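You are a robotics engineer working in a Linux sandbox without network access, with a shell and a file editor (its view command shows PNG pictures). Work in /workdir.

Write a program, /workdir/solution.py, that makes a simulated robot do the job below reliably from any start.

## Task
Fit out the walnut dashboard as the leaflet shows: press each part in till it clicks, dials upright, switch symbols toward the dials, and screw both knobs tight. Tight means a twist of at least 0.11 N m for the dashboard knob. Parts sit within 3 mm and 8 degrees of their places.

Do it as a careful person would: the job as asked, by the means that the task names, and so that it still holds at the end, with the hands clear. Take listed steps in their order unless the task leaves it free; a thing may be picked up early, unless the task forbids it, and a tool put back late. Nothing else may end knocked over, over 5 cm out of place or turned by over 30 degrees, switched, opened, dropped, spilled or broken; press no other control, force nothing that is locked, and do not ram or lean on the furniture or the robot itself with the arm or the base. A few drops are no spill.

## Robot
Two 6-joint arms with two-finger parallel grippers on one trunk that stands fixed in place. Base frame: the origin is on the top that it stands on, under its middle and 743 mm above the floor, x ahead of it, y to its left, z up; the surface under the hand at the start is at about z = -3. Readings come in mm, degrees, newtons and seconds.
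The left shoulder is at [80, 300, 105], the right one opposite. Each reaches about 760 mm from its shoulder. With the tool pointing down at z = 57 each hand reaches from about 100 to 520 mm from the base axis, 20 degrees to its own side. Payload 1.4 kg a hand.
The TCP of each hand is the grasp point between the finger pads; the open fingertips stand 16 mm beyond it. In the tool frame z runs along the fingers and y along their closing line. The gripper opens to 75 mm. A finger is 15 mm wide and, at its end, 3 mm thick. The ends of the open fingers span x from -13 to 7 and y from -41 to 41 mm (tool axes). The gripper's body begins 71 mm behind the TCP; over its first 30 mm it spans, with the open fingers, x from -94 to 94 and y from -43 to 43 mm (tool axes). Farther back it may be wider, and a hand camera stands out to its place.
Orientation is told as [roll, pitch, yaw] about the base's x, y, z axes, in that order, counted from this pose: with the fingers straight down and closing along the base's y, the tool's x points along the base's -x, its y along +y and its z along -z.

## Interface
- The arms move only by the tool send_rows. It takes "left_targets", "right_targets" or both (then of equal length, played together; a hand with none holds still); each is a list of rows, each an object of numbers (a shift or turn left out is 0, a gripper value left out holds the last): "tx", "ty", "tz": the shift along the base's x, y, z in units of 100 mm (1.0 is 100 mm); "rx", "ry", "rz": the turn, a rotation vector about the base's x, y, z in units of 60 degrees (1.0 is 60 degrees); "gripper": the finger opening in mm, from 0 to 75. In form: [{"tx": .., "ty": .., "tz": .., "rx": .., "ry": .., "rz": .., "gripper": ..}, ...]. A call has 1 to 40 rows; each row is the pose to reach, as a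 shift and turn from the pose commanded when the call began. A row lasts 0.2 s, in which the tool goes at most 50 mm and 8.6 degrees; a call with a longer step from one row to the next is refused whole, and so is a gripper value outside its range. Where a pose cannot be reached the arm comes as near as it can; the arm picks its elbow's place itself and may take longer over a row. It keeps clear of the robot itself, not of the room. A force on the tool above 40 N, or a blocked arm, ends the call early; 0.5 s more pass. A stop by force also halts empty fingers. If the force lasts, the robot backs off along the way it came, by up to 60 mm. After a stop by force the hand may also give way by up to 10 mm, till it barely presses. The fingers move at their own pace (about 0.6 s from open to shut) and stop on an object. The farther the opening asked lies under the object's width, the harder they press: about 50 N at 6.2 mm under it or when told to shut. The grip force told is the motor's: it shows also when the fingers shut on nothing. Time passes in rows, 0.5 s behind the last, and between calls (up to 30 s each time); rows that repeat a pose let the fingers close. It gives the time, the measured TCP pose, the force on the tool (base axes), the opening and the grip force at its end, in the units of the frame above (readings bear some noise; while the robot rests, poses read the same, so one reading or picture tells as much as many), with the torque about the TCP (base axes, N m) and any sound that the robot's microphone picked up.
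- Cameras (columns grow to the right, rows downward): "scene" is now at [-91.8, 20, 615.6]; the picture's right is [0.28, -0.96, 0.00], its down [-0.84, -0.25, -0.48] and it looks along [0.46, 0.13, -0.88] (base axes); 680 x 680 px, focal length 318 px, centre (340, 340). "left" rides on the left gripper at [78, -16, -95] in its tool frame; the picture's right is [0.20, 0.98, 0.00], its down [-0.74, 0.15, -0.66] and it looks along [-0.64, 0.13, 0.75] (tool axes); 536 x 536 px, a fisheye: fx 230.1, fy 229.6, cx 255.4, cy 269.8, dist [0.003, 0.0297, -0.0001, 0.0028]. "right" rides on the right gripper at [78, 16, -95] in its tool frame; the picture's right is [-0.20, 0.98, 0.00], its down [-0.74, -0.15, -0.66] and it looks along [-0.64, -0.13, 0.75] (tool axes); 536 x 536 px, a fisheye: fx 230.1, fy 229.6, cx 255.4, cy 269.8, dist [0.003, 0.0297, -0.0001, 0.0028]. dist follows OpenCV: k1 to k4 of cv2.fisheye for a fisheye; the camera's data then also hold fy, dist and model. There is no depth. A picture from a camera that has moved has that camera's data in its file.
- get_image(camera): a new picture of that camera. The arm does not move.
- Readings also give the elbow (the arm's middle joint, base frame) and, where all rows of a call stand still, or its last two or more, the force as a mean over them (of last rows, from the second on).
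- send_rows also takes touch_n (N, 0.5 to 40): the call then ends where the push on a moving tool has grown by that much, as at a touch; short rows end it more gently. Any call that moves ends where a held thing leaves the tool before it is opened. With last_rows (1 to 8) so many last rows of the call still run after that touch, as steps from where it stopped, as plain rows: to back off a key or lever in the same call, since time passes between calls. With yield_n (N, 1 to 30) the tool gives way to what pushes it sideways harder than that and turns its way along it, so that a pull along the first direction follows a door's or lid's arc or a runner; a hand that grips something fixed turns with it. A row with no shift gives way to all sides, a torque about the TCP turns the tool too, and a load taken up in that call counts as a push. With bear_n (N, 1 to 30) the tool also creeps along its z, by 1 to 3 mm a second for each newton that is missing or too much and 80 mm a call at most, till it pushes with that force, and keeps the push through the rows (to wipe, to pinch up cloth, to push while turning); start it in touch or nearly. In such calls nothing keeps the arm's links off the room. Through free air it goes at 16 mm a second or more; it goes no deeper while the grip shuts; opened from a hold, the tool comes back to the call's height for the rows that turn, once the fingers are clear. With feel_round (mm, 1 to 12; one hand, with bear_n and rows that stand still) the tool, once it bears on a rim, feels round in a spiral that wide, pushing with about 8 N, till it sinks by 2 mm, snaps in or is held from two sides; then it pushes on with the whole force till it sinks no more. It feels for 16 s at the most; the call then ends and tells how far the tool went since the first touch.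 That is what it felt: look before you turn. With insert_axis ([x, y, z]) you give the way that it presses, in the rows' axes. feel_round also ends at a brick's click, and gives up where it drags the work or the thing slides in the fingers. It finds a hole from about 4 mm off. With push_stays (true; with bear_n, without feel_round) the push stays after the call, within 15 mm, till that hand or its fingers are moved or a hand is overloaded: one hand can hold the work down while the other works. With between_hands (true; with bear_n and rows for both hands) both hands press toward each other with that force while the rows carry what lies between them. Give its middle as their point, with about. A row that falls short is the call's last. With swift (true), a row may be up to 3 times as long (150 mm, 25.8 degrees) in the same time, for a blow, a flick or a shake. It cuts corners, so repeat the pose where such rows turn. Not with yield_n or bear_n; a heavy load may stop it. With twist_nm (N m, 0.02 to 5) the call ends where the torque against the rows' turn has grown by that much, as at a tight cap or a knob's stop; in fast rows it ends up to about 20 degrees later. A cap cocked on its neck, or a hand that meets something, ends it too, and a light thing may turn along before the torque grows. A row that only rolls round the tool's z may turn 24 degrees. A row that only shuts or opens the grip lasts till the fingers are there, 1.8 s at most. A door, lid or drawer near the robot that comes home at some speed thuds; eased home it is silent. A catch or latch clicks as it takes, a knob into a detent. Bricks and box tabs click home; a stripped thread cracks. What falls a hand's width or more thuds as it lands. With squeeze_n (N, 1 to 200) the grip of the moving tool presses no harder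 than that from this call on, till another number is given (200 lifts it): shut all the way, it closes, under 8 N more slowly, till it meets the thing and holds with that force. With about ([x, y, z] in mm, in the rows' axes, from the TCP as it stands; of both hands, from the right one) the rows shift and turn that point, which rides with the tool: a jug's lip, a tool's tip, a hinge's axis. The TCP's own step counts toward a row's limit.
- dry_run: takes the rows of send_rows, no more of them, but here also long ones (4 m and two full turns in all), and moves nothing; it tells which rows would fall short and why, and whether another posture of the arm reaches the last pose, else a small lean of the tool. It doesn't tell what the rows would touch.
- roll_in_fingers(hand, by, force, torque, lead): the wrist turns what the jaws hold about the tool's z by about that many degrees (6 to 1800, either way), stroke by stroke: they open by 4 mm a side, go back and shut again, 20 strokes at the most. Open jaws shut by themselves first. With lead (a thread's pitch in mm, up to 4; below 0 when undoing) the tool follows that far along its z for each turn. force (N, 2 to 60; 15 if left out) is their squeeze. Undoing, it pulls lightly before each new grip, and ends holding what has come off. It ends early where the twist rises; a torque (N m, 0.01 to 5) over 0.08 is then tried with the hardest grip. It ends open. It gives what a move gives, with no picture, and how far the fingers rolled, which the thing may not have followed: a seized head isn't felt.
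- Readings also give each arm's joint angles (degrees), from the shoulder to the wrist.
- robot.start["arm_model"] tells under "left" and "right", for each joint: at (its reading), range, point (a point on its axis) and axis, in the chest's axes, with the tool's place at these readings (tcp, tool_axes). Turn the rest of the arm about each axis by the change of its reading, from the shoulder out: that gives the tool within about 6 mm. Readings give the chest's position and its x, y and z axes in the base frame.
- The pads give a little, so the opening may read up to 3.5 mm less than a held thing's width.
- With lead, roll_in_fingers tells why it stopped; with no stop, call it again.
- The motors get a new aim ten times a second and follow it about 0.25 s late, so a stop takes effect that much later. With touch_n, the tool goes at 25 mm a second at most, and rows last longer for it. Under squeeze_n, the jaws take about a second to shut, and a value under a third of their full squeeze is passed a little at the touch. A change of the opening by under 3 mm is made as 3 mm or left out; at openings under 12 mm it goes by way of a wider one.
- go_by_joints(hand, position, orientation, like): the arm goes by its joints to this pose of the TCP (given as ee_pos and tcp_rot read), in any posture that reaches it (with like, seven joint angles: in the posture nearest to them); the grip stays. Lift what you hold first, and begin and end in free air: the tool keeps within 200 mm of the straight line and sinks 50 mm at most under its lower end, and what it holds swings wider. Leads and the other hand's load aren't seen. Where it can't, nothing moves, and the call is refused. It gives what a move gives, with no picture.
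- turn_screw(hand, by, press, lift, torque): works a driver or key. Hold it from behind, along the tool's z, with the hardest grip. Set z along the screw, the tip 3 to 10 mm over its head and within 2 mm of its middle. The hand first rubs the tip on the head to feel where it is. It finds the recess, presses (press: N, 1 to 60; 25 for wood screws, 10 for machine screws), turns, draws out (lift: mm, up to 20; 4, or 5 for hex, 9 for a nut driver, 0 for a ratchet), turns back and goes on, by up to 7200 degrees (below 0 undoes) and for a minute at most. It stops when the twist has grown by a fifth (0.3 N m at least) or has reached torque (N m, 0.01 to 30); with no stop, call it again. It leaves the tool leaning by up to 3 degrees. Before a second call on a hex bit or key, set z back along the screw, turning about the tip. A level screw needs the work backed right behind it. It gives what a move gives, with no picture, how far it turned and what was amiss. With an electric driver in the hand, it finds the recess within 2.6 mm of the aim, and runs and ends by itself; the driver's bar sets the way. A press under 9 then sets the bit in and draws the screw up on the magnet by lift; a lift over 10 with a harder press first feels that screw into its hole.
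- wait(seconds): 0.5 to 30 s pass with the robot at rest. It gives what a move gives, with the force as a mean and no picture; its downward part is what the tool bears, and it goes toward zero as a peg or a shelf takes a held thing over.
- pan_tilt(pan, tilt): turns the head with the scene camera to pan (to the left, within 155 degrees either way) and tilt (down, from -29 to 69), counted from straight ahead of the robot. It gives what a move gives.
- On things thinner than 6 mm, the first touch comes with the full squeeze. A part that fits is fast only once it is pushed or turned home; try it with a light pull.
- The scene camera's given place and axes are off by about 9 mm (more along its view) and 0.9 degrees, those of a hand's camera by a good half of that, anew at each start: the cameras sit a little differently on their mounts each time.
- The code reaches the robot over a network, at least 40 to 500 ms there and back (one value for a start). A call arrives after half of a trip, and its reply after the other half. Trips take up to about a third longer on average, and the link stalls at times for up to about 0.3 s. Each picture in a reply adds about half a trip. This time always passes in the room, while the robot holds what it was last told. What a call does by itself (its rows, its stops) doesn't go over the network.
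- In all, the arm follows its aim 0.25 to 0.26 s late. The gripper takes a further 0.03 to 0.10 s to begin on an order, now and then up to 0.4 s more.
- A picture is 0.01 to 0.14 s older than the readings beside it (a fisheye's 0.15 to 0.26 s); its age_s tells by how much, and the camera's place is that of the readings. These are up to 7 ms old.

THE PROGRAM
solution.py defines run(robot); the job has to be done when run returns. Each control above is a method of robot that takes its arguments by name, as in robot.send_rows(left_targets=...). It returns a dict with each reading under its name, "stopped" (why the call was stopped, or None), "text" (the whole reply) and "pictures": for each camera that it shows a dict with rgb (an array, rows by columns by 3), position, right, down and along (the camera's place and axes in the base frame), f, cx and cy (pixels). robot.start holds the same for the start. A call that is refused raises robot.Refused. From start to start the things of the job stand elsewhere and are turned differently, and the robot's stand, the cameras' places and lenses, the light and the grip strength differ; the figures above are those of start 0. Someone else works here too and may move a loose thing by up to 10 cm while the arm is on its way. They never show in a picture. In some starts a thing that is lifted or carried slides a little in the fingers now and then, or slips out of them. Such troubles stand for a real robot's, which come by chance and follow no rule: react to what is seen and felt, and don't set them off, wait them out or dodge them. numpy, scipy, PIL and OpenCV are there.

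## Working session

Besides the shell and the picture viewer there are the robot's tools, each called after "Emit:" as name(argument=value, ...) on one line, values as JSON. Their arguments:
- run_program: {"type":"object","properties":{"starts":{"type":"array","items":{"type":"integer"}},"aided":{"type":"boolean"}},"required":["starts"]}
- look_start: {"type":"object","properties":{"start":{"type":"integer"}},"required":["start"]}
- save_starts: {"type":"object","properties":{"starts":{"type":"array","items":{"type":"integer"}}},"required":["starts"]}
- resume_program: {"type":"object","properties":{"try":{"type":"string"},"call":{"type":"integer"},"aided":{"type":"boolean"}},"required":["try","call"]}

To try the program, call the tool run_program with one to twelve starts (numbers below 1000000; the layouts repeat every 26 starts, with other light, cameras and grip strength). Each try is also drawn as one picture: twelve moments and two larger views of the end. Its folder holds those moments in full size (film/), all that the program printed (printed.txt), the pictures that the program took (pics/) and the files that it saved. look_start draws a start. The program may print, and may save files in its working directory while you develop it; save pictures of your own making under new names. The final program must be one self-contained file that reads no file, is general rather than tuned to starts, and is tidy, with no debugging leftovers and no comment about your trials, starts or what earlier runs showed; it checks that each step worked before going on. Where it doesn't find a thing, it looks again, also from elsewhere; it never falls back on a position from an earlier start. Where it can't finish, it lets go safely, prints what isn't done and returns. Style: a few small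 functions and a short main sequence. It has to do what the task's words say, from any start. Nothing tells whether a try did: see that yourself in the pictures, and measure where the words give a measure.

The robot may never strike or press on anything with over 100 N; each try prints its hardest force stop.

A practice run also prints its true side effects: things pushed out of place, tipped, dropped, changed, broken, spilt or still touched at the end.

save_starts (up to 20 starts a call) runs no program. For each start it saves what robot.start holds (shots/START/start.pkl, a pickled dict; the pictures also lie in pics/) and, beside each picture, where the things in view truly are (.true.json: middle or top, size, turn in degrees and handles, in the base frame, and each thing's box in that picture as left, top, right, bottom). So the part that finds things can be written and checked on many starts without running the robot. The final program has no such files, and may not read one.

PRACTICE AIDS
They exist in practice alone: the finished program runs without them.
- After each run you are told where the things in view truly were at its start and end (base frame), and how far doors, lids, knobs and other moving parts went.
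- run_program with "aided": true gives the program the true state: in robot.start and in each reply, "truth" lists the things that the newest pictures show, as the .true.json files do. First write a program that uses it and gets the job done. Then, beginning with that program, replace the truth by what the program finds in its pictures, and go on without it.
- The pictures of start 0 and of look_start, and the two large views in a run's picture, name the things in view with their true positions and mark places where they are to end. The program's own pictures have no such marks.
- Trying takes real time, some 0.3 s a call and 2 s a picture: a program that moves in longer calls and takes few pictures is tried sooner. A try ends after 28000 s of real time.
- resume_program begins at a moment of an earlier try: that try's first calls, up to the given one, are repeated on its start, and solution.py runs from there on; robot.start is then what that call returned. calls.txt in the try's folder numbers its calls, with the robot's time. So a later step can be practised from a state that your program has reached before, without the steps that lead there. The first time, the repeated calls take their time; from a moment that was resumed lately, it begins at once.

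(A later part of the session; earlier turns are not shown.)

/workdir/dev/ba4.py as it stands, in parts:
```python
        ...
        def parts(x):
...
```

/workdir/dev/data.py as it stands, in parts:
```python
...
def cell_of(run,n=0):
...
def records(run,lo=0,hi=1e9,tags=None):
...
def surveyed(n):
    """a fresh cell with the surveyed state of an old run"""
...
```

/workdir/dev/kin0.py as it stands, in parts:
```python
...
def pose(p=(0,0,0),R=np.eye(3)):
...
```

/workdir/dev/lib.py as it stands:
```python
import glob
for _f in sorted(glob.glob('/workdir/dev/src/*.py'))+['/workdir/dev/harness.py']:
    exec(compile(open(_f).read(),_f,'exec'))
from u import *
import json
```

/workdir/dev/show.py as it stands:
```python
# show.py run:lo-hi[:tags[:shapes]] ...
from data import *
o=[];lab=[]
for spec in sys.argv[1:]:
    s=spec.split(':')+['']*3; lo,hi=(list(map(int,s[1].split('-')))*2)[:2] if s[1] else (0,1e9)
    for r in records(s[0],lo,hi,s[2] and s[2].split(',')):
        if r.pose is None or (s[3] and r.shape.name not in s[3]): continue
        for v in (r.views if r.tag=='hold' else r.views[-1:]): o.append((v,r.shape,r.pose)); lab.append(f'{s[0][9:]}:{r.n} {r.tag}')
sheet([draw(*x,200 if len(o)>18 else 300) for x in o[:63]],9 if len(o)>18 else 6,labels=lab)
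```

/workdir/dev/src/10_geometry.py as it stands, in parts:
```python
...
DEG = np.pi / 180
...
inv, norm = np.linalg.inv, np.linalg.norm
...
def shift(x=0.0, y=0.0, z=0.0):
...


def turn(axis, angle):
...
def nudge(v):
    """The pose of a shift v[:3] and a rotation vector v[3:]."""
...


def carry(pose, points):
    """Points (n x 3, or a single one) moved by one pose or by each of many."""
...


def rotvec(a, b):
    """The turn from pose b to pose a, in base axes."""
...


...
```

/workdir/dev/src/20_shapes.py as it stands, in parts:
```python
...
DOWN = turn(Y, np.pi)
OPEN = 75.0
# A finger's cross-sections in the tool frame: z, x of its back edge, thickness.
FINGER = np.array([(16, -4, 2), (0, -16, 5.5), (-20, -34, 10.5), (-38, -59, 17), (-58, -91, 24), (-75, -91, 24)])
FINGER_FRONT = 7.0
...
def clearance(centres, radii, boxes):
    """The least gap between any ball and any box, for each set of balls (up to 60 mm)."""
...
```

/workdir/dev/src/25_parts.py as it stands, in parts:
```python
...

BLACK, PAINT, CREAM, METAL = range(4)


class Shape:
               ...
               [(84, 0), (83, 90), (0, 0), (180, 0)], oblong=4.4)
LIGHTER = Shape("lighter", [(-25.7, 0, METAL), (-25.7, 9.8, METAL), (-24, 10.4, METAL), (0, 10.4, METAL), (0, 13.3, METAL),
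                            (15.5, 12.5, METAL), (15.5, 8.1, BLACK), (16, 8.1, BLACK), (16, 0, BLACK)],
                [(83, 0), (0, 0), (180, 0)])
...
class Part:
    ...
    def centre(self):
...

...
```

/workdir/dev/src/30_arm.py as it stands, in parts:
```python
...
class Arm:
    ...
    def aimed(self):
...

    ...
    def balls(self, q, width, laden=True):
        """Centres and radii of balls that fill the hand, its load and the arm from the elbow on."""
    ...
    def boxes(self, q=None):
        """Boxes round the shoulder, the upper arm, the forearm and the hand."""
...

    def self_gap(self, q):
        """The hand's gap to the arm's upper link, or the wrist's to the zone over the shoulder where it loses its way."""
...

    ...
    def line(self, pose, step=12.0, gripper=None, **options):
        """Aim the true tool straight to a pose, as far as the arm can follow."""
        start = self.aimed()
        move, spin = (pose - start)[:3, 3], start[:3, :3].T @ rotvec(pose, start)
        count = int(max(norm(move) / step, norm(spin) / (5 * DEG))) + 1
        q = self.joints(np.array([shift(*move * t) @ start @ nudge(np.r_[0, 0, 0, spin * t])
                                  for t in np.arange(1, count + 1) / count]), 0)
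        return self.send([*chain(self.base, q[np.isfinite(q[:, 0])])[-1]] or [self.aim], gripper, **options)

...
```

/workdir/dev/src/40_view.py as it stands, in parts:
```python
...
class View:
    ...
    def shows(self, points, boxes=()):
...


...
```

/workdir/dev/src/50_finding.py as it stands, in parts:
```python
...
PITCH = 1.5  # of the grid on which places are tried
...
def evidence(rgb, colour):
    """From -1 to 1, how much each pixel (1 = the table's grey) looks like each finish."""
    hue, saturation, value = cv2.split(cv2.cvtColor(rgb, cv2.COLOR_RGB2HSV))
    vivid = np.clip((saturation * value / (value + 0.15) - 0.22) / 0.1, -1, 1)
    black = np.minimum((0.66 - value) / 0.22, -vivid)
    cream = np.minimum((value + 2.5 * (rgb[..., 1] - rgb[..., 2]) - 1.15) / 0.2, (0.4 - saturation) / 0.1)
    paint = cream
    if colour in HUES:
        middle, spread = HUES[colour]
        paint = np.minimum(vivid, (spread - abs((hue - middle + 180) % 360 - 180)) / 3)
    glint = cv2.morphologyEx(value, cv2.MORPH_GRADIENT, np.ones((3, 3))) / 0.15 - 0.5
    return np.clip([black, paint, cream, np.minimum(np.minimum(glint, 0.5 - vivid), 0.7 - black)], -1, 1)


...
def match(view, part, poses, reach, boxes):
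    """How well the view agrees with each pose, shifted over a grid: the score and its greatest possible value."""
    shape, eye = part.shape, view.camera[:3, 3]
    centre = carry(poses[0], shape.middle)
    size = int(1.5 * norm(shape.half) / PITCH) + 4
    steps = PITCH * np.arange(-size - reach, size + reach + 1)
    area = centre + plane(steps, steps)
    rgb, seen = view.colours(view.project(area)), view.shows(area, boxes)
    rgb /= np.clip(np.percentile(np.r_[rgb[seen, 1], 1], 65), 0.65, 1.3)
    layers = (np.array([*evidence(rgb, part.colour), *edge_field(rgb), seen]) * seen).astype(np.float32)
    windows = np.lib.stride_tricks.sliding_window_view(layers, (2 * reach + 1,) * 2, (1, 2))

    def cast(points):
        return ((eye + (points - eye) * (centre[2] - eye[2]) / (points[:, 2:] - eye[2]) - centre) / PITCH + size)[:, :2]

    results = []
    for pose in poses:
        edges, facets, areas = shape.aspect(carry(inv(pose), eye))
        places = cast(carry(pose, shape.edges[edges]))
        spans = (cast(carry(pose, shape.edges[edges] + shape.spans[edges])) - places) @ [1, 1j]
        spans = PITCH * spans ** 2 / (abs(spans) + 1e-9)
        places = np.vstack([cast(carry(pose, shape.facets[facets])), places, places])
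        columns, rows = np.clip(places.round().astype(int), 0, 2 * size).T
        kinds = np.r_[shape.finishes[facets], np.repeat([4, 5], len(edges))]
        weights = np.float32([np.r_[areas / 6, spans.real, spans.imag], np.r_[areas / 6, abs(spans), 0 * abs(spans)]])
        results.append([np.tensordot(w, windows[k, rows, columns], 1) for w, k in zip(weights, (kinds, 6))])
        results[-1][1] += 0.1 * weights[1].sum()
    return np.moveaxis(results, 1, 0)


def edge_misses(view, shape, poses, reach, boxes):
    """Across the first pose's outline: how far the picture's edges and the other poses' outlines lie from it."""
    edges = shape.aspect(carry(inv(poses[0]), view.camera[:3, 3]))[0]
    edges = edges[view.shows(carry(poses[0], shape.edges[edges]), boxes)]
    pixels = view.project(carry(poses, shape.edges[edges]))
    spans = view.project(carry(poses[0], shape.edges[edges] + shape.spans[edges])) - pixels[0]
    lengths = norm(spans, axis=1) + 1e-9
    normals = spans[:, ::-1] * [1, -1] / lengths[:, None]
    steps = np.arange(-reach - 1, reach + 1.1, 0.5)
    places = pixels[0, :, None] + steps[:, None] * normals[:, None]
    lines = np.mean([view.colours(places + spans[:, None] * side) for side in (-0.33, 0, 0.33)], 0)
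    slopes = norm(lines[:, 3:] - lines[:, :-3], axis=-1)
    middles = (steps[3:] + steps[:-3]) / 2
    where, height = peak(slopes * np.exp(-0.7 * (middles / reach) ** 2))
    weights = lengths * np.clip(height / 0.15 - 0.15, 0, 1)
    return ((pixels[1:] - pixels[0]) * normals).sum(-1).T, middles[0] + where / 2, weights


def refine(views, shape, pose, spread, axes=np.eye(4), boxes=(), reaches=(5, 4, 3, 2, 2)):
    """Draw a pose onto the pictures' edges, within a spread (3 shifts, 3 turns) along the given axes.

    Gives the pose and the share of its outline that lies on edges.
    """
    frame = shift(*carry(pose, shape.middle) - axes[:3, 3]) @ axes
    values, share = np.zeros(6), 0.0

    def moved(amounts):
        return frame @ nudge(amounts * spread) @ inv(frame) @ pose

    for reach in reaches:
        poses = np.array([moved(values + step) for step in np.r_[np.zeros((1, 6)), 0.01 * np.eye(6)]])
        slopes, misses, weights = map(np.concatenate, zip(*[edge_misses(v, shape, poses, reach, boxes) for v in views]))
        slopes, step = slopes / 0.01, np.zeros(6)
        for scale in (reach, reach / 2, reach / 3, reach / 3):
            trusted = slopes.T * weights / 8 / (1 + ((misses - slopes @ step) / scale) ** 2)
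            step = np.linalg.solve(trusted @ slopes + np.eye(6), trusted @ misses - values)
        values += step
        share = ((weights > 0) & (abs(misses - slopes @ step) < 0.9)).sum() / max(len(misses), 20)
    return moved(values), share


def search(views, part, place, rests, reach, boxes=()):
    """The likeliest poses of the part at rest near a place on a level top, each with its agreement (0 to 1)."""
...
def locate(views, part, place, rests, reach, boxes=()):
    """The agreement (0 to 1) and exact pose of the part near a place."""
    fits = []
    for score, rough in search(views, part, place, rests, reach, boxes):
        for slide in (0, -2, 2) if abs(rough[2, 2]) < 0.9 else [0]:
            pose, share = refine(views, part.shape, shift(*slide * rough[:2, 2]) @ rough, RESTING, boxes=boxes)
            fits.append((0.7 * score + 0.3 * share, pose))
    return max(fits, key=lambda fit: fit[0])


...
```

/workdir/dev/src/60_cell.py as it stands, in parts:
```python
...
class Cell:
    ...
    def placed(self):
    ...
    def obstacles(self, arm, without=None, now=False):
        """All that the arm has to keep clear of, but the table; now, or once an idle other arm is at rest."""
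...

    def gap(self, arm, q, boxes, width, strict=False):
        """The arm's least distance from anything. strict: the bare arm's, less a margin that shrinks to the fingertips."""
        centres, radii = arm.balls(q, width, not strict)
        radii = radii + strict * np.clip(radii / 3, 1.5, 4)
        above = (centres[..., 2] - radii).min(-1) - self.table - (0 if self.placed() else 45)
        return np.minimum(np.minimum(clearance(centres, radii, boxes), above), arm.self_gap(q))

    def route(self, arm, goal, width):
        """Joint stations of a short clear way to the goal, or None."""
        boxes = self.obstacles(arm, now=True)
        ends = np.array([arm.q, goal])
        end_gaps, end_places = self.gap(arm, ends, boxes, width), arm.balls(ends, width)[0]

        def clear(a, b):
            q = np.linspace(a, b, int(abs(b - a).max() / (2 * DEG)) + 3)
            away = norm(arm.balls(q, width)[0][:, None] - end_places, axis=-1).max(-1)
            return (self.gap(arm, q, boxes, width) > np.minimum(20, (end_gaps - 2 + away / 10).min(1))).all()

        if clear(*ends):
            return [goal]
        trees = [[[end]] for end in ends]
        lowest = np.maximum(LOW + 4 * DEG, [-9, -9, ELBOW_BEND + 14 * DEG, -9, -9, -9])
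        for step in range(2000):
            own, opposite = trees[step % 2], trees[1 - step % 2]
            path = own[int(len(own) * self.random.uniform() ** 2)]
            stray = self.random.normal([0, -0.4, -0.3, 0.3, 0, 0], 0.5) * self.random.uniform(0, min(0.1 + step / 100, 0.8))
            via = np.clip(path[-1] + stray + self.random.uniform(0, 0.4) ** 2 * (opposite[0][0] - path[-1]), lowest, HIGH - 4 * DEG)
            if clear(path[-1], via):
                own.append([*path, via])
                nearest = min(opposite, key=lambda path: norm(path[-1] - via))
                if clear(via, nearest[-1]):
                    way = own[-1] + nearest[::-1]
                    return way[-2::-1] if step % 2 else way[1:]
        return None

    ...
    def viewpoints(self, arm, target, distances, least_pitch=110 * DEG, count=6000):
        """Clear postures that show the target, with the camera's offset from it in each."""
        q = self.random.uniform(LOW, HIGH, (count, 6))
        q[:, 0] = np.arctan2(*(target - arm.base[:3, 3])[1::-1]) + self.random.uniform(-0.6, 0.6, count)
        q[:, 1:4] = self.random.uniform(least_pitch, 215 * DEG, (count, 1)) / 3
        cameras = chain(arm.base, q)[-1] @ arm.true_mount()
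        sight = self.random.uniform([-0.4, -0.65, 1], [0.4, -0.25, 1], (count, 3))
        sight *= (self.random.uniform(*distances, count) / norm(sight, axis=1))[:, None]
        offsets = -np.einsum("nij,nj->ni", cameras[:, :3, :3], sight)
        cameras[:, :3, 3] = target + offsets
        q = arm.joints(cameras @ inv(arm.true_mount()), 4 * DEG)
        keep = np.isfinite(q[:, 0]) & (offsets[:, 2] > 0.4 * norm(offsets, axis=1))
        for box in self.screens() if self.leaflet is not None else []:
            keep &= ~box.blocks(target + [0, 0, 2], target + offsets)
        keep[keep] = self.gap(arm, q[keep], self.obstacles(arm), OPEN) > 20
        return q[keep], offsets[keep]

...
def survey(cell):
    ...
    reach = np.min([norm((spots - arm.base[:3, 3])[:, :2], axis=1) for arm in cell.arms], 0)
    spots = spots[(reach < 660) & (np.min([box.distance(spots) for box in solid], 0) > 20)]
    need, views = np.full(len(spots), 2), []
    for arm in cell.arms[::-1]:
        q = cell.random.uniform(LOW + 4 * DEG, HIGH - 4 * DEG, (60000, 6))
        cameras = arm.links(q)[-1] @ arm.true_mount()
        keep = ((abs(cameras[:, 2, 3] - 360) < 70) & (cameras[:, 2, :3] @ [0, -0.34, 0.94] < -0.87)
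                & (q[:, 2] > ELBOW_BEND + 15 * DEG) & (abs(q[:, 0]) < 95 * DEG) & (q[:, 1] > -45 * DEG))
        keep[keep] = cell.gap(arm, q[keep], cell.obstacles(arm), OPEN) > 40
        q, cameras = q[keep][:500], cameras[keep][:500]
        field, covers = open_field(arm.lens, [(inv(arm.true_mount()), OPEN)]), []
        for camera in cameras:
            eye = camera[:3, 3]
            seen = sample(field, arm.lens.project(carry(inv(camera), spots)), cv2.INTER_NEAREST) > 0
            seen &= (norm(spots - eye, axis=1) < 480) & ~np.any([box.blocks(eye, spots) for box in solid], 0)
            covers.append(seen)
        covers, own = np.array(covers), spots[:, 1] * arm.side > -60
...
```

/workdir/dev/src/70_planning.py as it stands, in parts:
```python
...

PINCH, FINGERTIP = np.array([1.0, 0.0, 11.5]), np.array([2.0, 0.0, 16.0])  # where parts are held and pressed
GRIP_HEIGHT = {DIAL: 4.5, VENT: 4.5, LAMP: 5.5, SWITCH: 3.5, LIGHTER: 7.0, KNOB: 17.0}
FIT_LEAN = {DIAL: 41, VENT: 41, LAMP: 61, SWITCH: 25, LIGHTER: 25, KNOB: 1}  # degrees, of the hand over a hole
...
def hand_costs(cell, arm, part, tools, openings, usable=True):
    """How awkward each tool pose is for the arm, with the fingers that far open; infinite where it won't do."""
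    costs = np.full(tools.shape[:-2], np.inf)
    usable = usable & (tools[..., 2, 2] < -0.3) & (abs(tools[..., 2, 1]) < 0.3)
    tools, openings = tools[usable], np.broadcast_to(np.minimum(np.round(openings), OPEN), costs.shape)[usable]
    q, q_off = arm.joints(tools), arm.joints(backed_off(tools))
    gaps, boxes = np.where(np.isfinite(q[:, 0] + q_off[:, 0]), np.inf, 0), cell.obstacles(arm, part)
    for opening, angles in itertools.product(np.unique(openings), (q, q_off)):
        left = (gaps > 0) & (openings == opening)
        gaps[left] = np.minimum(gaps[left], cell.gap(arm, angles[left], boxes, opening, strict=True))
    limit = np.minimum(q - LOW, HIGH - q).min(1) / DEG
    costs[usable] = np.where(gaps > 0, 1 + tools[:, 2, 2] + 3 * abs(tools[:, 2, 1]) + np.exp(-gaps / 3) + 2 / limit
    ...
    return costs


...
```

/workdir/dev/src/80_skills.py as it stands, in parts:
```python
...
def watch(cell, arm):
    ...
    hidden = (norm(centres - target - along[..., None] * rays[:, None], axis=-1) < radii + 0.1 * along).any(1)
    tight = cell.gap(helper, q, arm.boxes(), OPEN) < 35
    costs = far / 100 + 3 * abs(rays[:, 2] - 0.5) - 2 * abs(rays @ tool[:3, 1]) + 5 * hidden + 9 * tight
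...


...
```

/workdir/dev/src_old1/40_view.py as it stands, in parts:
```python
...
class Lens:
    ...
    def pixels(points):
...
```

```bash
cd /workdir/dev; cp -r src src_old2; python - <<'E'
import re
def sub(f,a,b,n=1):
    s=open('src/'+f).read(); assert s.count(a)>=1,(f,a); open('src/'+f,'w').write(s.replace(a,b) if n==0 else s.replace(a,b,n))
# --- floor gap
sub('60_cell.py','''    def gap(self, arm, q, boxes, width, strict=False):
        """The arm's least distance from anything. strict: the bare arm's, less a margin that shrinks to the fingertips."""
        centres, radii = arm.balls(q, width, not strict)
        radii = radii + strict * np.clip(radii / 3, 1.5, 4)
        above = (centres[..., 2] - radii).min(-1) - self.table - (0 if self.placed() else 45)
        return np.minimum(np.minimum(clearance(centres, radii, boxes), above), arm.self_gap(q))
''','''    def gaps(self, arm, q, boxes, width, at_work=False):
        """The arm's room: to the boxes, to the table and to itself.

        On the move only a third of its height counts, as loose things may have been shifted under it.
        At work its load is left out, and a margin is kept that shrinks toward the fingertips.
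        """
        centres, radii = arm.balls(q, width, not at_work)
        radii = radii + at_work * np.clip(radii / 3, 1.5, 4)
        height = (centres[..., 2] - radii).min(-1) - self.table
        return np.stack([clearance(centres, radii, boxes), height / (1 if at_work else 3), arm.self_gap(q)], -1)
''')
sub('60_cell.py','self.gap(arm, ends, boxes, width)','self.gaps(arm, ends, boxes, width)')
sub('60_cell.py','''axis=-1).max(-1)
            return (self.gap(arm, q, boxes, width) >''','''axis=-1).max(-1, keepdims=True)
            return (self.gaps(arm, q, boxes, width) >''')
sub('60_cell.py','self.gap(arm, q[keep], self.obstacles(arm), OPEN) > 20','self.gaps(arm, q[keep], self.obstacles(arm), OPEN).min(1) > 20')
sub('60_cell.py','cell.gap(arm, q[keep], cell.obstacles(arm), OPEN) > 40','cell.gaps(arm, q[keep], cell.obstacles(arm), OPEN).min(1) > 40')
sub('70_planning.py','cell.gap(arm, angles[left], boxes, opening, strict=True))','cell.gaps(arm, angles[left], boxes, opening, at_work=True).min(1))')
sub('80_skills.py','cell.gap(helper, q, arm.boxes(), OPEN) < 35','cell.gaps(helper, q, arm.boxes(), OPEN)[:, 0] < 35')
# --- line about the pinch
sub('70_planning.py','''PINCH, FINGERTIP = np.array([1.0, 0.0, 11.5]), np.array([2.0, 0.0, 16.0])  # where parts are held and pressed
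''','')
sub('20_shapes.py','''OPEN = 75.0
''','''OPEN = 75.0
PINCH, FINGERTIP = np.array([1.0, 0.0, 11.5]), np.array([2.0, 0.0, 16.0])  # where parts are held and pressed
''')
sub('30_arm.py','''        start = self.aimed()
        move, spin = (pose - start)[:3, 3], start[:3, :3].T @ rotvec(pose, start)
''','''        start = self.aimed() @ shift(*PINCH)
        move, spin = carry(pose, PINCH) - start[:3, 3], start[:3, :3].T @ rotvec(pose, start)
''')
sub('30_arm.py','''nudge(np.r_[0, 0, 0, spin * t])
''','''nudge(np.r_[0, 0, 0, spin * t]) @ shift(*-PINCH)
''')
E
python show.py 012_start1::inspect,before:lighter 012_start2::inspect,before:lighter 012_start6::inspect,before:lighter; for s in 1 2 6; do grep -h "lighter" ../runs/012_start$s/trace.txt | grep -vE "hold|peck" | cut -c1-150; done
```

```text
315 ==== chrome lighter 56.76
318 inspect chrome lighter 0.61 [189.7 -84.1 9. ] tilt 83
320 inspect chrome lighter 0.58 [190.2 -84.3 9. ] tilt 83
320 plan chrome lighter right 4.72 26.60 5 5 [121. -80.8 9. ] tilt 83
323 before chrome lighter 0.57 [194. -85.1 8.8] tilt 83 moved [3.8 -0.8 -0.2] [0. 0. 0.1]
327 before chrome lighter 0.59 [193.8 -85.1 8.5] tilt 83 moved [3.6 -0.8 -0.6] [0. 0. 0.5]
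330 grip chrome lighter [0.4 0. 0.3] 25.50 26.60
340 put chrome lighter -0.80 [-0.8 -0.1 -0.6]
344 inspect chrome lighter 0.63 [123.9 -81.6 9. ] tilt 83
346 inspect chrome lighter 0.53 [119.6 -81. 9. ] tilt 83
346 plan chrome lighter left 2.77 26.60 39 -43 [271.7 -83.8 17.3] tilt 0
350 before chrome lighter 0.58 [116.7 -82.6 8.1] tilt 83 moved [-2.8 -1.6 -0.9] [-0. 0. 0.6]
352 before chrome lighter 0.48 [117.5 -86.9 6.6] tilt 83 moved [-2.1 -5.9 -2.4] [-0. -0. 0.]
354 grip chrome lighter [0.3 0.4 0.7] 25.70 26.60
362 put chrome lighter -4.41 [0.1 0.1 -4.4]
367 inspect chrome lighter 0.41 [269.9 -85.7 17.3] tilt 0
369 inspect chrome lighter 0.42 [266.6 -84.7 17.3] tilt 180
371 inspect chrome lighter 0.43 [273.4 -84.2 17.3] tilt 180
373 inspect chrome lighter 0.41 [270. -84.4 17.3] tilt 0
399 inspect chrome lighter 0.44 [272.4 -83.9 17.5] tilt 180
401 inspect chrome lighter 0.38 [270.1 -85.1 17.5] tilt 0
403 inspect chrome lighter 0.46 [269.9 -84.3 17.5] tilt 0
403 plan chrome lighter left 0.24 26.60 16 16 [257.7 43.8 63.8] tilt 0
407 before chrome lighter 0.64 [269.2 -84.5 17.3] tilt 0 moved [-0.7 -0.2 -0.2] [0. 0. 0.]
409 before chrome lighter 0.66 [270. -84.9 15.8] tilt 0 moved [0.1 -0.6 -1.7] [0. 0. 0.]
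415 grip chrome lighter [0.2 -0.2 0.5] 25.70 26.60
447 sink chrome lighter 13 13 0.76
458 press chrome lighter left 0.38 1 [-0.1 -0.1 0.8] 31.58 0.60 [-1.8 1.3 16.7]
380 ==== chrome lighter 98.50
382 inspect chrome lighter 0.55 [405.6 -644.8 10.6] tilt 83
384 inspect chrome lighter 0.51 [407.4 -645.7 10.6] tilt 83
384 plan chrome lighter right 3.16 26.60 35 -47 [327. 109.1 18.9] tilt 0
387 before chrome lighter 0.46 [405.9 -646.8 8.4] tilt 83 moved [-1.5 -1.1 -2.2] [-0. 0. -0.2]
390 before chrome lighter 0.56 [404. -650.9 7. ] tilt 83 moved [-3.4 -5.1 -3.6] [-0. -0. -0.6]
392 grip chrome lighter [0.4 0.2 -1. ] 25.80 26.60
402 put chrome lighter 0.96 [0.3 -0.2 1.1]
407 inspect chrome lighter 0.48 [326.5 108.5 18.9] tilt 180
409 inspect chrome lighter 0.44 [322.8 106.8 18.9] tilt 0
411 inspect chrome lighter 0.45 [324.1 107.4 18.9] tilt 0
411 plan chrome lighter right 0.32 26.60 16 16 [312.3 -414.1 65.2] tilt 0
415 before chrome lighter 0.61 [321.6 106.8 18.3] tilt 0 moved [-2.5 -0.6 -0.6] [0. 0. -0.]
417 before chrome lighter 0.53 [322.6 107.8 16. ] tilt 0 moved [-1.5 0.4 -2.9] [0. 0. -0.]
419 grip chrome lighter [0.8 -0.1 0.8] 25.80 26.60
448 sink chrome lighter 13 13 0.93
459 press chrome lighter right 0.39 1 [-0.4 0.3 -0.3] 26.17 0.40 [-1.7 0.9 17.4]
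286 ==== chrome lighter 63.70
288 inspect chrome lighter 0.59 [604.1 -426.9 6.9] tilt 83
290 inspect chrome lighter 0.57 [605.2 -427.8 6.9] tilt 83
290 plan chrome lighter right 2.94 26.60 35 -47 [94.7 -472.9 15.1] tilt 0
293 before chrome lighter 0.56 [609.1 -426.8 6.2] tilt 83 moved [3.9 1. -0.7] [-0. 0. 0.5]
296 before chrome lighter 0.58 [615. -424.6 3.9] tilt 83 moved [9.8 3.2 -2.9] [-0. 0. 0.2]
299 grip chrome lighter [-0.6 -0.2 -0.4] 26.00 26.60
309 put chrome lighter -2.26 [0.4 0.2 -2.1]
313 inspect chrome lighter 0.42 [93.2 -470.1 15.1] tilt 180
315 inspect chrome lighter 0.41 [91.9 -473.3 15.1] tilt 0
317 inspect chrome lighter 0.43 [92.8 -473.6 15.1] tilt 0
319 inspect chrome lighter 0.39 [99.3 -480.9 6.9] tilt 83
346 inspect chrome lighter 0.39 [172.3 262.4 7.2] tilt 83
348 inspect chrome lighter 0.25 [174.9 246.3 7.2] tilt 83
350 inspect chrome lighter 0.26 [179.7 242.9 7.2] tilt 83
352 inspect chrome lighter 0.24 [165.1 252.8 7.2] tilt 83
384 inspect chrome lighter 0.39 [459. 96.5 7.1] tilt 83
386 inspect chrome lighter 0.36 [466.8 70. 7.1] tilt 83
388 inspect chrome lighter 0.41 [462.7 74.7 7.1] tilt 83
390 inspect chrome lighter 0.38 [477.4 67.5 7.1] tilt 83
422 inspect chrome lighter 0.33 [106.7 150.9 15.4] tilt 180
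424 inspect chrome lighter 0.31 [106.1 150.8 15.4] tilt 180
426 inspect chrome lighter 0.30 [105.7 150.8 7.1] tilt 83
428 inspect chrome lighter 0.29 [108.8 151.3 7.1] tilt 83
```

View /workdir/v/a.png

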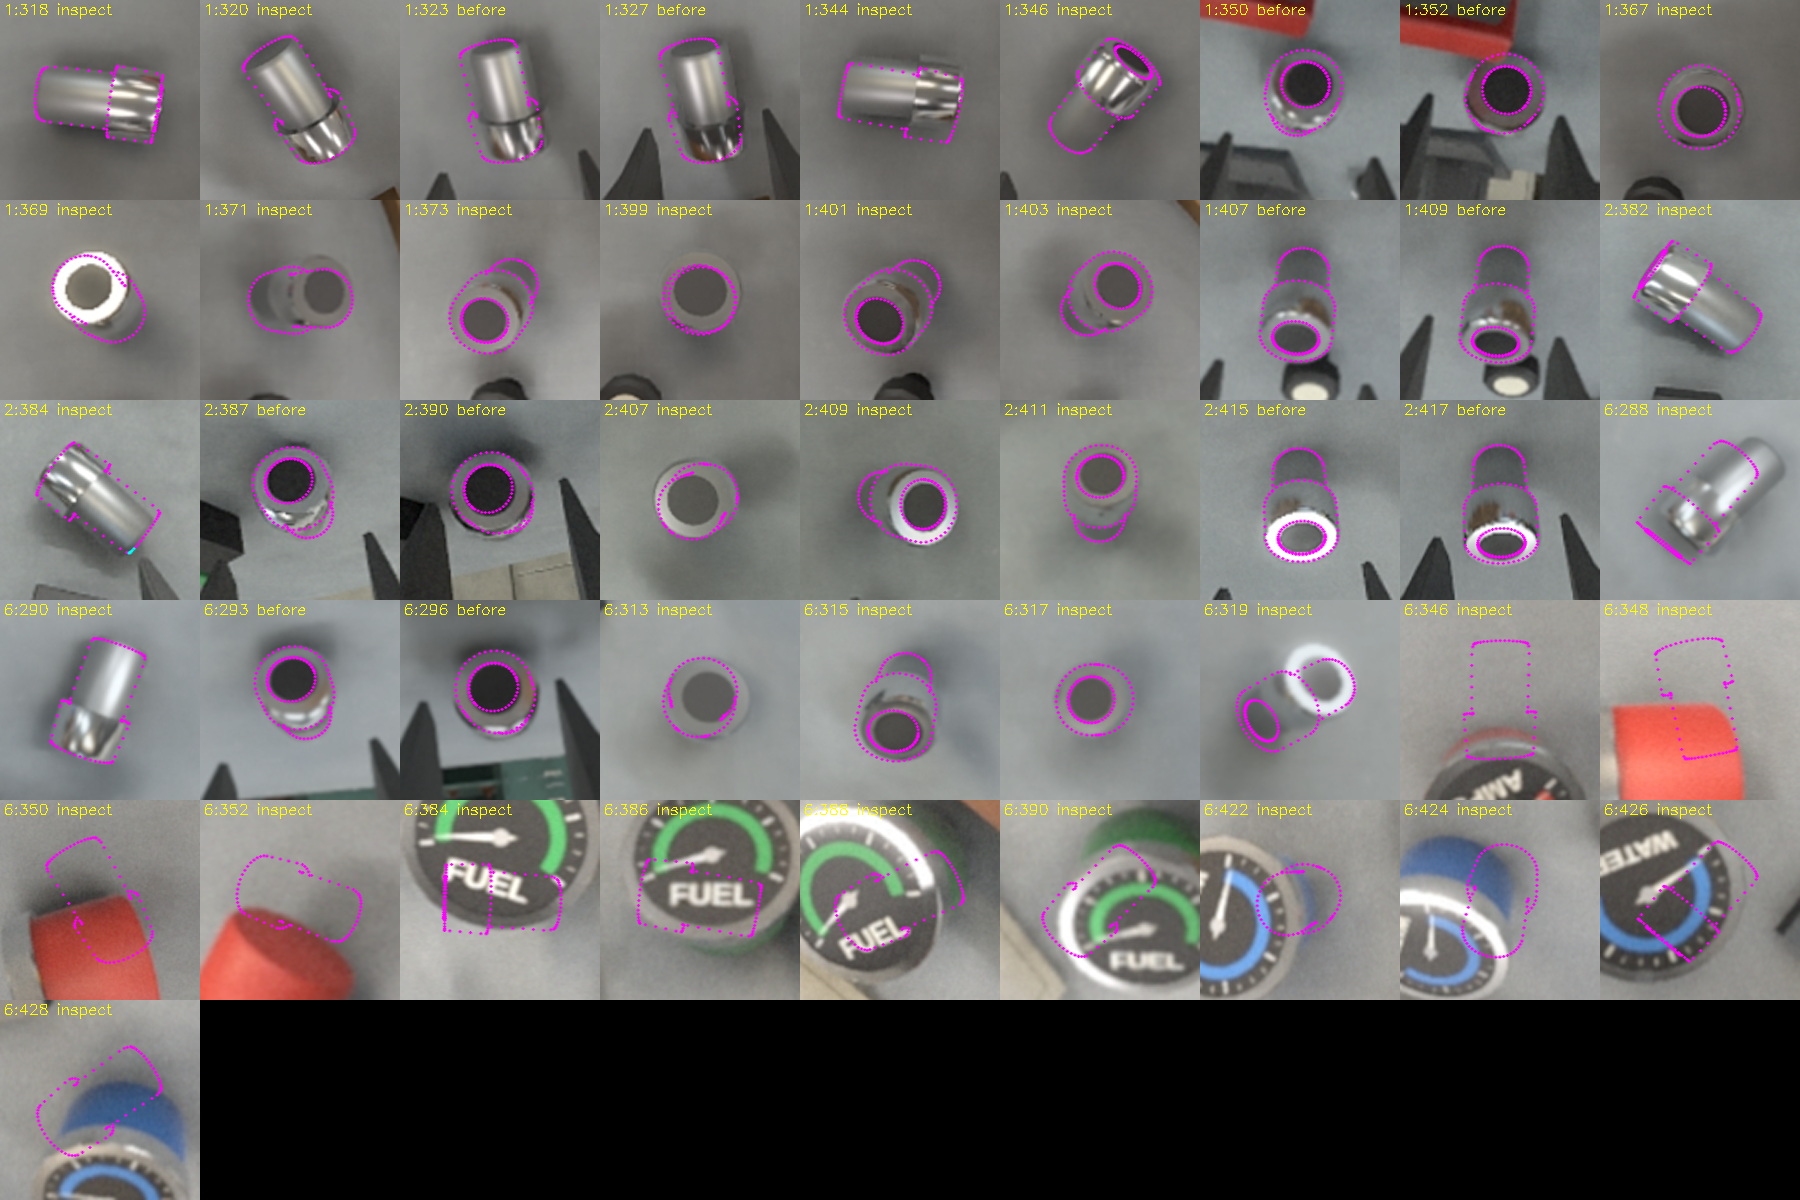

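```bash
cd /workdir/dev; cat > ed.py <<'E'
def sub(f,a,b,n=1):
    import glob
    f=glob.glob(f'/workdir/dev/src/{f}*')[0]; s=open(f).read(); assert s.count(a)>=1,(f,a); open(f,'w').write(s.replace(a,b) if n==0 else s.replace(a,b,n))
def redef(f,name,new,indent=''):
    """replace a whole def"""
    import glob,re
    f=glob.glob(f'/workdir/dev/src/{f}*')[0]; s=open(f).read()
    m=re.search(rf'^{indent}def {name}\(.*?(?=\n+(?:{indent}|)[^\s]|\n*\Z)',s,re.S|re.M); assert m,name
    open(f,'w').write(s[:m.start()]+new.strip('\n')+s[m.end():])
E
python - <<'E'
from ed import *
sub('25','BLACK, PAINT, CREAM, METAL = range(4)\n','BLACK, PAINT, CREAM, METAL = range(4)\nTELLING = np.array([1, 1, 1, 0.4])  # how much each finish counts; metal mirrors what is round it\n')
sub('50','''        spans = PITCH * spans ** 2 / (abs(spans) + 1e-9)
''','''        spans = PITCH * spans ** 2 / (abs(spans) + 1e-9) * TELLING[shape.finishes[shape.between[:, edges]]].max(0)
        areas = areas / 6 * TELLING[shape.finishes[facets]]
''')
sub('50','np.r_[areas / 6, spans.real, spans.imag], np.r_[areas / 6, abs','np.r_[areas, spans.real, spans.imag], np.r_[areas, abs')
sub('50','''    weights = lengths * np.clip(height / 0.15 - 0.15, 0, 1)
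    return ((pixels[1:] - pixels[0]) * normals).sum(-1).T, middles[0] + where / 2, weights
''','''    strengths = np.clip(height / 0.15 - 0.15, 0, 1)
    return ((pixels[1:] - pixels[0]) * normals).sum(-1).T, middles[0] + where / 2, lengths, strengths
''')
sub('50','''        slopes, misses, weights = map(np.concatenate, zip(*[edge_misses(v, shape, poses, reach, boxes) for v in views]))
''','''        found = [edge_misses(view, shape, poses, reach, boxes) for view in views]
        slopes, misses, lengths, strengths = map(np.concatenate, zip(*found))
''')
sub('50','slopes.T * weights / 8','slopes.T * lengths * strengths / 8')
sub('50','share = ((weights > 0) & (abs(misses - slopes @ step) < 0.9)).sum()','share = strengths[abs(misses - slopes @ step) < 0.9].sum()')
sub('50','fits.append((0.7 * score + 0.3 * share, pose))','fits.append((0.7 * score + 0.3 * share - 0.08 * (pose[2, 2] < -0.9), pose))')
E
cat > t15.py <<'E'
# re-run locate on recorded inspect views: score per rest
from data import *
for spec in sys.argv[1:]:
  s=spec.split(':')+['']*2; lo,hi=(list(map(int,s[1].split('-')))*2)[:2] if s[1] else (0,1e9)
  for r in records(s[0],lo,hi,['inspect']):
    if s[2] and r.shape.name not in s[2]: continue
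    cell=cell_of(s[0],r.n); p=Part(r.shape,r.colour); place=np.r_[carry(r.pose,r.shape.middle)[:2],cell.table]
    F=[locate(r.views[-2:],p,place,[x],20) for x in r.shape.rests]; v=r.views[-1]; d=v.camera[:3,3]-place
    print(s[0][9:],r.n,p.name,len(r.views),int(norm(d)),int(np.degrees(np.arcsin(d[2]/norm(d)))),np.array([f[0] for f in F]),f'bare {locate(r.views[-2:],p,place+[0,60,0],r.shape.rests,10)[0]:.2f}')
E
python t15.py 012_start1 012_start2 012_start6 | cut -c1-100
```

```text
1 101 yellow dial 1 174 75 [ 0.59  0.14 -0.04] bare -0.05
1 154 green lamp 1 146 80 [0.71 0.74 0.51 0.34] bare 0.50
1 156 green lamp 2 203 76 [0.67 0.71 0.29 0.23] bare 0.26
1 183 green lamp 1 155 83 [0.25 0.28 0.73 0.3 ] bare -0.21
1 239 white switch 1 150 79 [0.72 0.55 0.21 0.44] bare -0.16
1 241 white switch 2 156 72 [0.73 0.51 0.15 0.38] bare -0.06
1 269 white switch 1 161 70 [0.21 0.21 0.75 0.11] bare -0.10
1 318 chrome lighter 1 154 88 [0.54 0.22 0.36] bare 0.03
1 320 chrome lighter 2 140 60 [0.54 0.22 0.32] bare 0.02
1 344 chrome lighter 1 163 80 [0.54 0.24 0.38] bare 0.18
1 346 chrome lighter 2 161 71 [0.54 0.18 0.32] bare 0.15
1 367 chrome lighter 1 153 80 [0.24 0.74 0.29] bare 0.08
1 369 chrome lighter 2 188 69 [0.24 0.65 0.3 ] bare 0.05
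1 371 chrome lighter 3 222 63 [0.23 0.6  0.29] bare 0.02
1 373 chrome lighter 4 217 67 [0.23 0.67 0.23] bare 0.02
1 399 chrome lighter 1 159 87 [0.24 0.72 0.37] bare 0.05
1 401 chrome lighter 2 157 65 [0.21 0.64 0.26] bare 0.02
1 403 chrome lighter 3 223 69 [0.2  0.66 0.21] bare 0.03
1 462 black knob 1 154 88 [0.89 0.3  0.49] bare -0.19
2 91 yellow dial 1 162 83 [0.61 0.17 0.03] bare -0.11
2 99 yellow dial 1 166 83 [-0.13 -0.14 -0.37] bare 0.54
2 101 yellow dial 2 160 57 [-0.12 -0.08 -0.33] bare 0.52
2 103 yellow dial 3 231 73 [-0.13 -0.08 -0.34] bare 0.57
2 105 yellow dial 4 231 64 [-0.08 -0.07 -0.3 ] bare 0.57
2 133 yellow dial 1 153 82 [0.62 0.15 0.  ] bare -0.05
2 190 green lamp 1 148 86 [0.69 0.74 0.4  0.31] bare -0.17
2 192 green lamp 2 158 66 [0.66 0.65 0.27 0.21] bare -0.17
2 212 green lamp 1 146 79 [0.65 0.68 0.35 0.4 ] bare -0.19
2 215 green lamp 2 154 61 [0.55 0.6  0.14 0.16] bare -0.20
2 273 white switch 1 170 72 [0.64 0.6  0.27 0.35] bare 0.03
2 275 white switch 2 223 62 [0.65 0.47 0.2  0.2 ] bare 0.06
2 277 white switch 1 210 78 [0.71 0.6  0.2  0.38] bare 0.10
2 279 white switch 2 152 54 [0.71 0.42 0.24 0.28] bare 0.01
2 307 white switch 1 161 86 [0.73 0.58 0.2  0.43] bare -0.13
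2 309 white switch 2 140 59 [0.69 0.4  0.2  0.29] bare -0.13
2 336 white switch 1 152 85 [0.25 0.2  0.77 0.33] bare -0.20
2 382 chrome lighter 1 166 85 [0.5  0.25 0.37] bare -0.06
2 384 chrome lighter 2 188 68 [0.51 0.22 0.31] bare -0.07
2 407 chrome lighter 1 150 79 [0.28 0.74 0.37] bare -0.04
2 409 chrome lighter 2 175 70 [0.27 0.73 0.29] bare -0.04
2 411 chrome lighter 3 219 68 [0.24 0.68 0.25] bare -0.02
2 462 black knob 1 156 87 [0.9  0.32 0.5 ] bare -0.02
6 105 yellow dial 1 153 85 [0.58 0.07 0.02] bare -0.10
6 167 green lamp 1 140 75 [0.65 0.64 0.3  0.2 ] bare 0.00
6 169 green lamp 2 179 75 [0.66 0.62 0.19 0.23] bare 0.00
6 175 green lamp 1 153 85 [0.62 0.68 0.42 0.31] bare 0.00
6 177 green lamp 2 162 74 [0.64 0.63 0.32 0.3 ] bare 0.00
6 179 green lamp 1 146 79 [0.68 0.66 0.49 0.3 ] bare 0.00
6 181 green lamp 2 180 76 [0.67 0.65 0.28 0.21] bare 0.00
6 187 green lamp 1 156 82 [0.67 0.62 0.45 0.4 ] bare 0.00
6 189 green lamp 2 146 72 [0.62 0.6  0.25 0.26] bare 0.00
6 195 white switch 1 157 82 [0.71 0.43 0.17 0.4 ] bare -0.12
6 197 white switch 2 143 73 [0.64 0.4  0.14 0.3 ] bare -0.16
6 219 white switch 1 153 83 [0.3  0.23 0.77 0.23] bare -0.16
6 288 chrome lighter 1 158 87 [0.47 0.29 0.32] bare -0.10
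6 290 chrome lighter 2 145 67 [0.44 0.15 0.25] bare -0.17
6 313 chrome lighter 1 151 81 [0.19 0.68 0.31] bare 0.06
6 315 chrome lighter 2 153 63 [0.23 0.59 0.2 ] bare 0.13
6 317 chrome lighter 3 235 82 [0.23 0.64 0.28] bare 0.14
6 319 chrome lighter 4 206 57 [0.36 0.59 0.28] bare 0.03
6 346 chrome lighter 1 169 82 [0.26 0.3  0.17] bare 0.22
6 348 chrome lighter 2 159 74 [ 0.14 -0.   -0.07] bare 0.10
6 350 chrome lighter 3 136 62 [ 0.1  -0.02 -0.04] bare 0.10
6 352 chrome lighter 4 226 52 [0.14 0.02 0.02] bare 0.10
6 384 chrome lighter 1 172 71 [0.36 0.28 0.2 ] bare 0.03
6 386 chrome lighter 2 205 72 [0.31 0.3  0.21] bare 0.14
6 388 chrome lighter 3 161 62 [0.35 0.32 0.25] bare 0.02
6 390 chrome lighter 4 226 57 [0.37 0.31 0.25] bare 0.15
6 422 chrome lighter 1 191 78 [0.27 0.27 0.17] bare 0.10
6 424 chrome lighter 2 169 55 [0.25 0.27 0.15] bare 0.09
6 426 chrome lighter 3 183 72 [0.26 0.29 0.12] bare 0.12
6 428 chrome lighter 4 186 55 [0.25 0.27 0.08] bare 0.16
6 431 black knob 1 144 80 [0.88 0.35 0.45] bare -0.01
6 454 black knob 1 151 73 [0.87 0.37 0.44] bare 0.28
```

```bash
cd /workdir/dev; cat > t16.py <<'E'
from data import *
def both(V,p,pose):
    c=carry(pose,p.shape.middle); o=[]
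    for a in (0,180):
        P=[shift(*c)@turn(Z,(a+d)*DEG)@shift(*-c)@pose for d in (-6,0,6)]
        s,m=sum(match(v,p,P,5,()) for v in V); o.append((s/m).max())
    return np.array(o)
for run in sys.argv[1:]:
  for r in records(run,tags=['inspect']):
    if r.shape is LIGHTER and abs(r.pose[2,2])<.5 and not (run=='012_start6' and r.n>300): print(run,r.n,both(r.views[-2:],Part(r.shape,r.colour),r.pose))
for n in (0,1,2,4,5,6,7,8,9,10,11,12,13):
    cell,V=surveyed(n); p=cell.parts[14]; c=p.centre()
    near=sorted((v for v in V['survey'] if v.shows(c)),key=lambda v:norm(v.camera[:3,3]-c))
    print(n,both(near[:3],p,p.pose),end='; ')
E
python t16.py 012_start1 012_start2 012_start6
```

```text
012_start1 318 [0.5  0.42]
012_start1 320 [0.5  0.37]
012_start1 344 [0.57 0.37]
012_start1 346 [0.53 0.36]
012_start2 382 [0.47 0.4 ]
012_start2 384 [0.48 0.33]
012_start6 288 [0.45 0.32]
012_start6 290 [0.47 0.3 ]
0 [0.46 0.28]; 1 [0.49 0.35]; 2 [0.44 0.36]; 4 [0.41 0.21]; 5 [0.53 0.31]; 6 [0.41 0.27]; 7 [0.48 0.28]; 8 [0.53 0.31]; 9 [0.48 0.4 ]; 10 [0.52 0.34]; 11 [0.54 0.36]; 12 [0.53 0.35]; 13 [0.48 0.34]; 
```

```bash
cd /workdir/dev; cp src/25_parts.py /tmp/25.py; cp src/50_finding.py /tmp/50.py; python - <<'E'
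from ed import *
sub('25','BLACK, PAINT, CREAM, METAL = range(4)\nTELLING = np.array([1, 1, 1, 0.4])','BLACK, PAINT, CREAM, METAL, STEEL = range(5)\nTELLING = np.array([1, 1, 1, 0.4, 0.3])')
sub('25','[(-25.7, 0, METAL), (-25.7, 9.8, METAL), (-24, 10.4, METAL), (0, 10.4, METAL)','[(-25.7, 0, STEEL), (-25.7, 9.8, STEEL), (-24, 10.4, STEEL), (0, 10.4, METAL)')
sub('50','''    return np.clip([black, paint, cream, np.minimum(np.minimum(glint, 0.5 - vivid), 0.7 - black)], -1, 1)''','''    grey = np.minimum(0.5 - vivid, 0.7 - black)
    return np.clip([black, paint, cream, np.minimum(glint, grey), np.minimum(0.4, grey)], -1, 1)''')
sub('50','np.repeat([4, 5]','np.repeat([5, 6]'); sub('50','(kinds, 6)','(kinds, 7)')
E
python t16.py 012_start1 012_start2 012_start6; echo;  python t15.py 012_start1::lighter 012_start2::lighter 012_start6::lighter | cut -c1-100 | cut -d' ' -f1,2,8- | paste - - -
```

```text
012_start1 318 [0.42 0.31]
012_start1 320 [0.41 0.3 ]
012_start1 344 [0.39 0.28]
012_start1 346 [0.48 0.24]
012_start2 382 [0.41 0.28]
012_start2 384 [0.39 0.24]
012_start6 288 [0.38 0.24]
012_start6 290 [0.38 0.23]
0 [0.44 0.17]; 1 [0.39 0.25]; 2 [0.4  0.24]; 4 [0.32 0.18]; 5 [0.44 0.22]; 6 [0.41 0.2 ]; 7 [0.45 0.2 ]; 8 [0.45 0.2 ]; 9 [0.44 0.26]; 10 [0.48 0.23]; 11 [0.41 0.27]; 12 [0.5  0.26]; 13 [0.42 0.21]; 
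1 318 [0.48 0.22 0.28] bare 0.12	1 320 [0.49 0.21 0.24] bare 0.10	1 344 [0.5  0.24 0.31] bare 0.19
1 346 [0.5  0.17 0.24] bare 0.21	1 367 [0.29 0.74 0.26] bare 0.12	1 369 [0.29 0.66 0.22] bare 0.11
1 371 [0.28 0.6  0.25] bare 0.08	1 373 [0.26 0.67 0.2 ] bare 0.11	1 399 [0.29 0.72 0.38] bare 0.11
1 401 [0.23 0.65 0.26] bare 0.11	1 403 [0.23 0.66 0.21] bare 0.13	2 382 [0.46 0.25 0.32] bare -0.03
2 384 [0.47 0.21 0.21] bare -0.03	2 407 [0.3  0.74 0.33] bare -0.02	2 409 [0.27 0.73 0.23] bare -0.02
2 411 [0.29 0.68 0.19] bare 0.10	6 288 [0.47 0.29 0.29] bare 0.04	6 290 [0.39 0.15 0.21] bare -0.05
6 313 [0.27 0.68 0.27] bare 0.19	6 315 [0.25 0.59 0.2 ] bare 0.17	6 317 [0.26 0.65 0.25] bare 0.21
6 319 [0.38 0.59 0.23] bare 0.10	6 346 [0.29 0.3  0.15] bare 0.29	6 348 [ 0.12 -0.    0.02] bare 0.14
6 350 [ 0.11 -0.02  0.04] bare 0.14	6 352 [0.22 0.01 0.09] bare 0.15	6 384 [0.32 0.27 0.15] bare 0.12
6 386 [0.32 0.3  0.18] bare 0.20	6 388 [0.3  0.31 0.2 ] bare -0.00	6 390 [0.35 0.31 0.19] bare 0.19
6 422 [0.3  0.27 0.18] bare 0.09	6 424 [0.23 0.28 0.13] bare 0.13	6 426 [0.23 0.29 0.13] bare 0.14
6 428 [0.24 0.28 0.08] bare 0.16		
```

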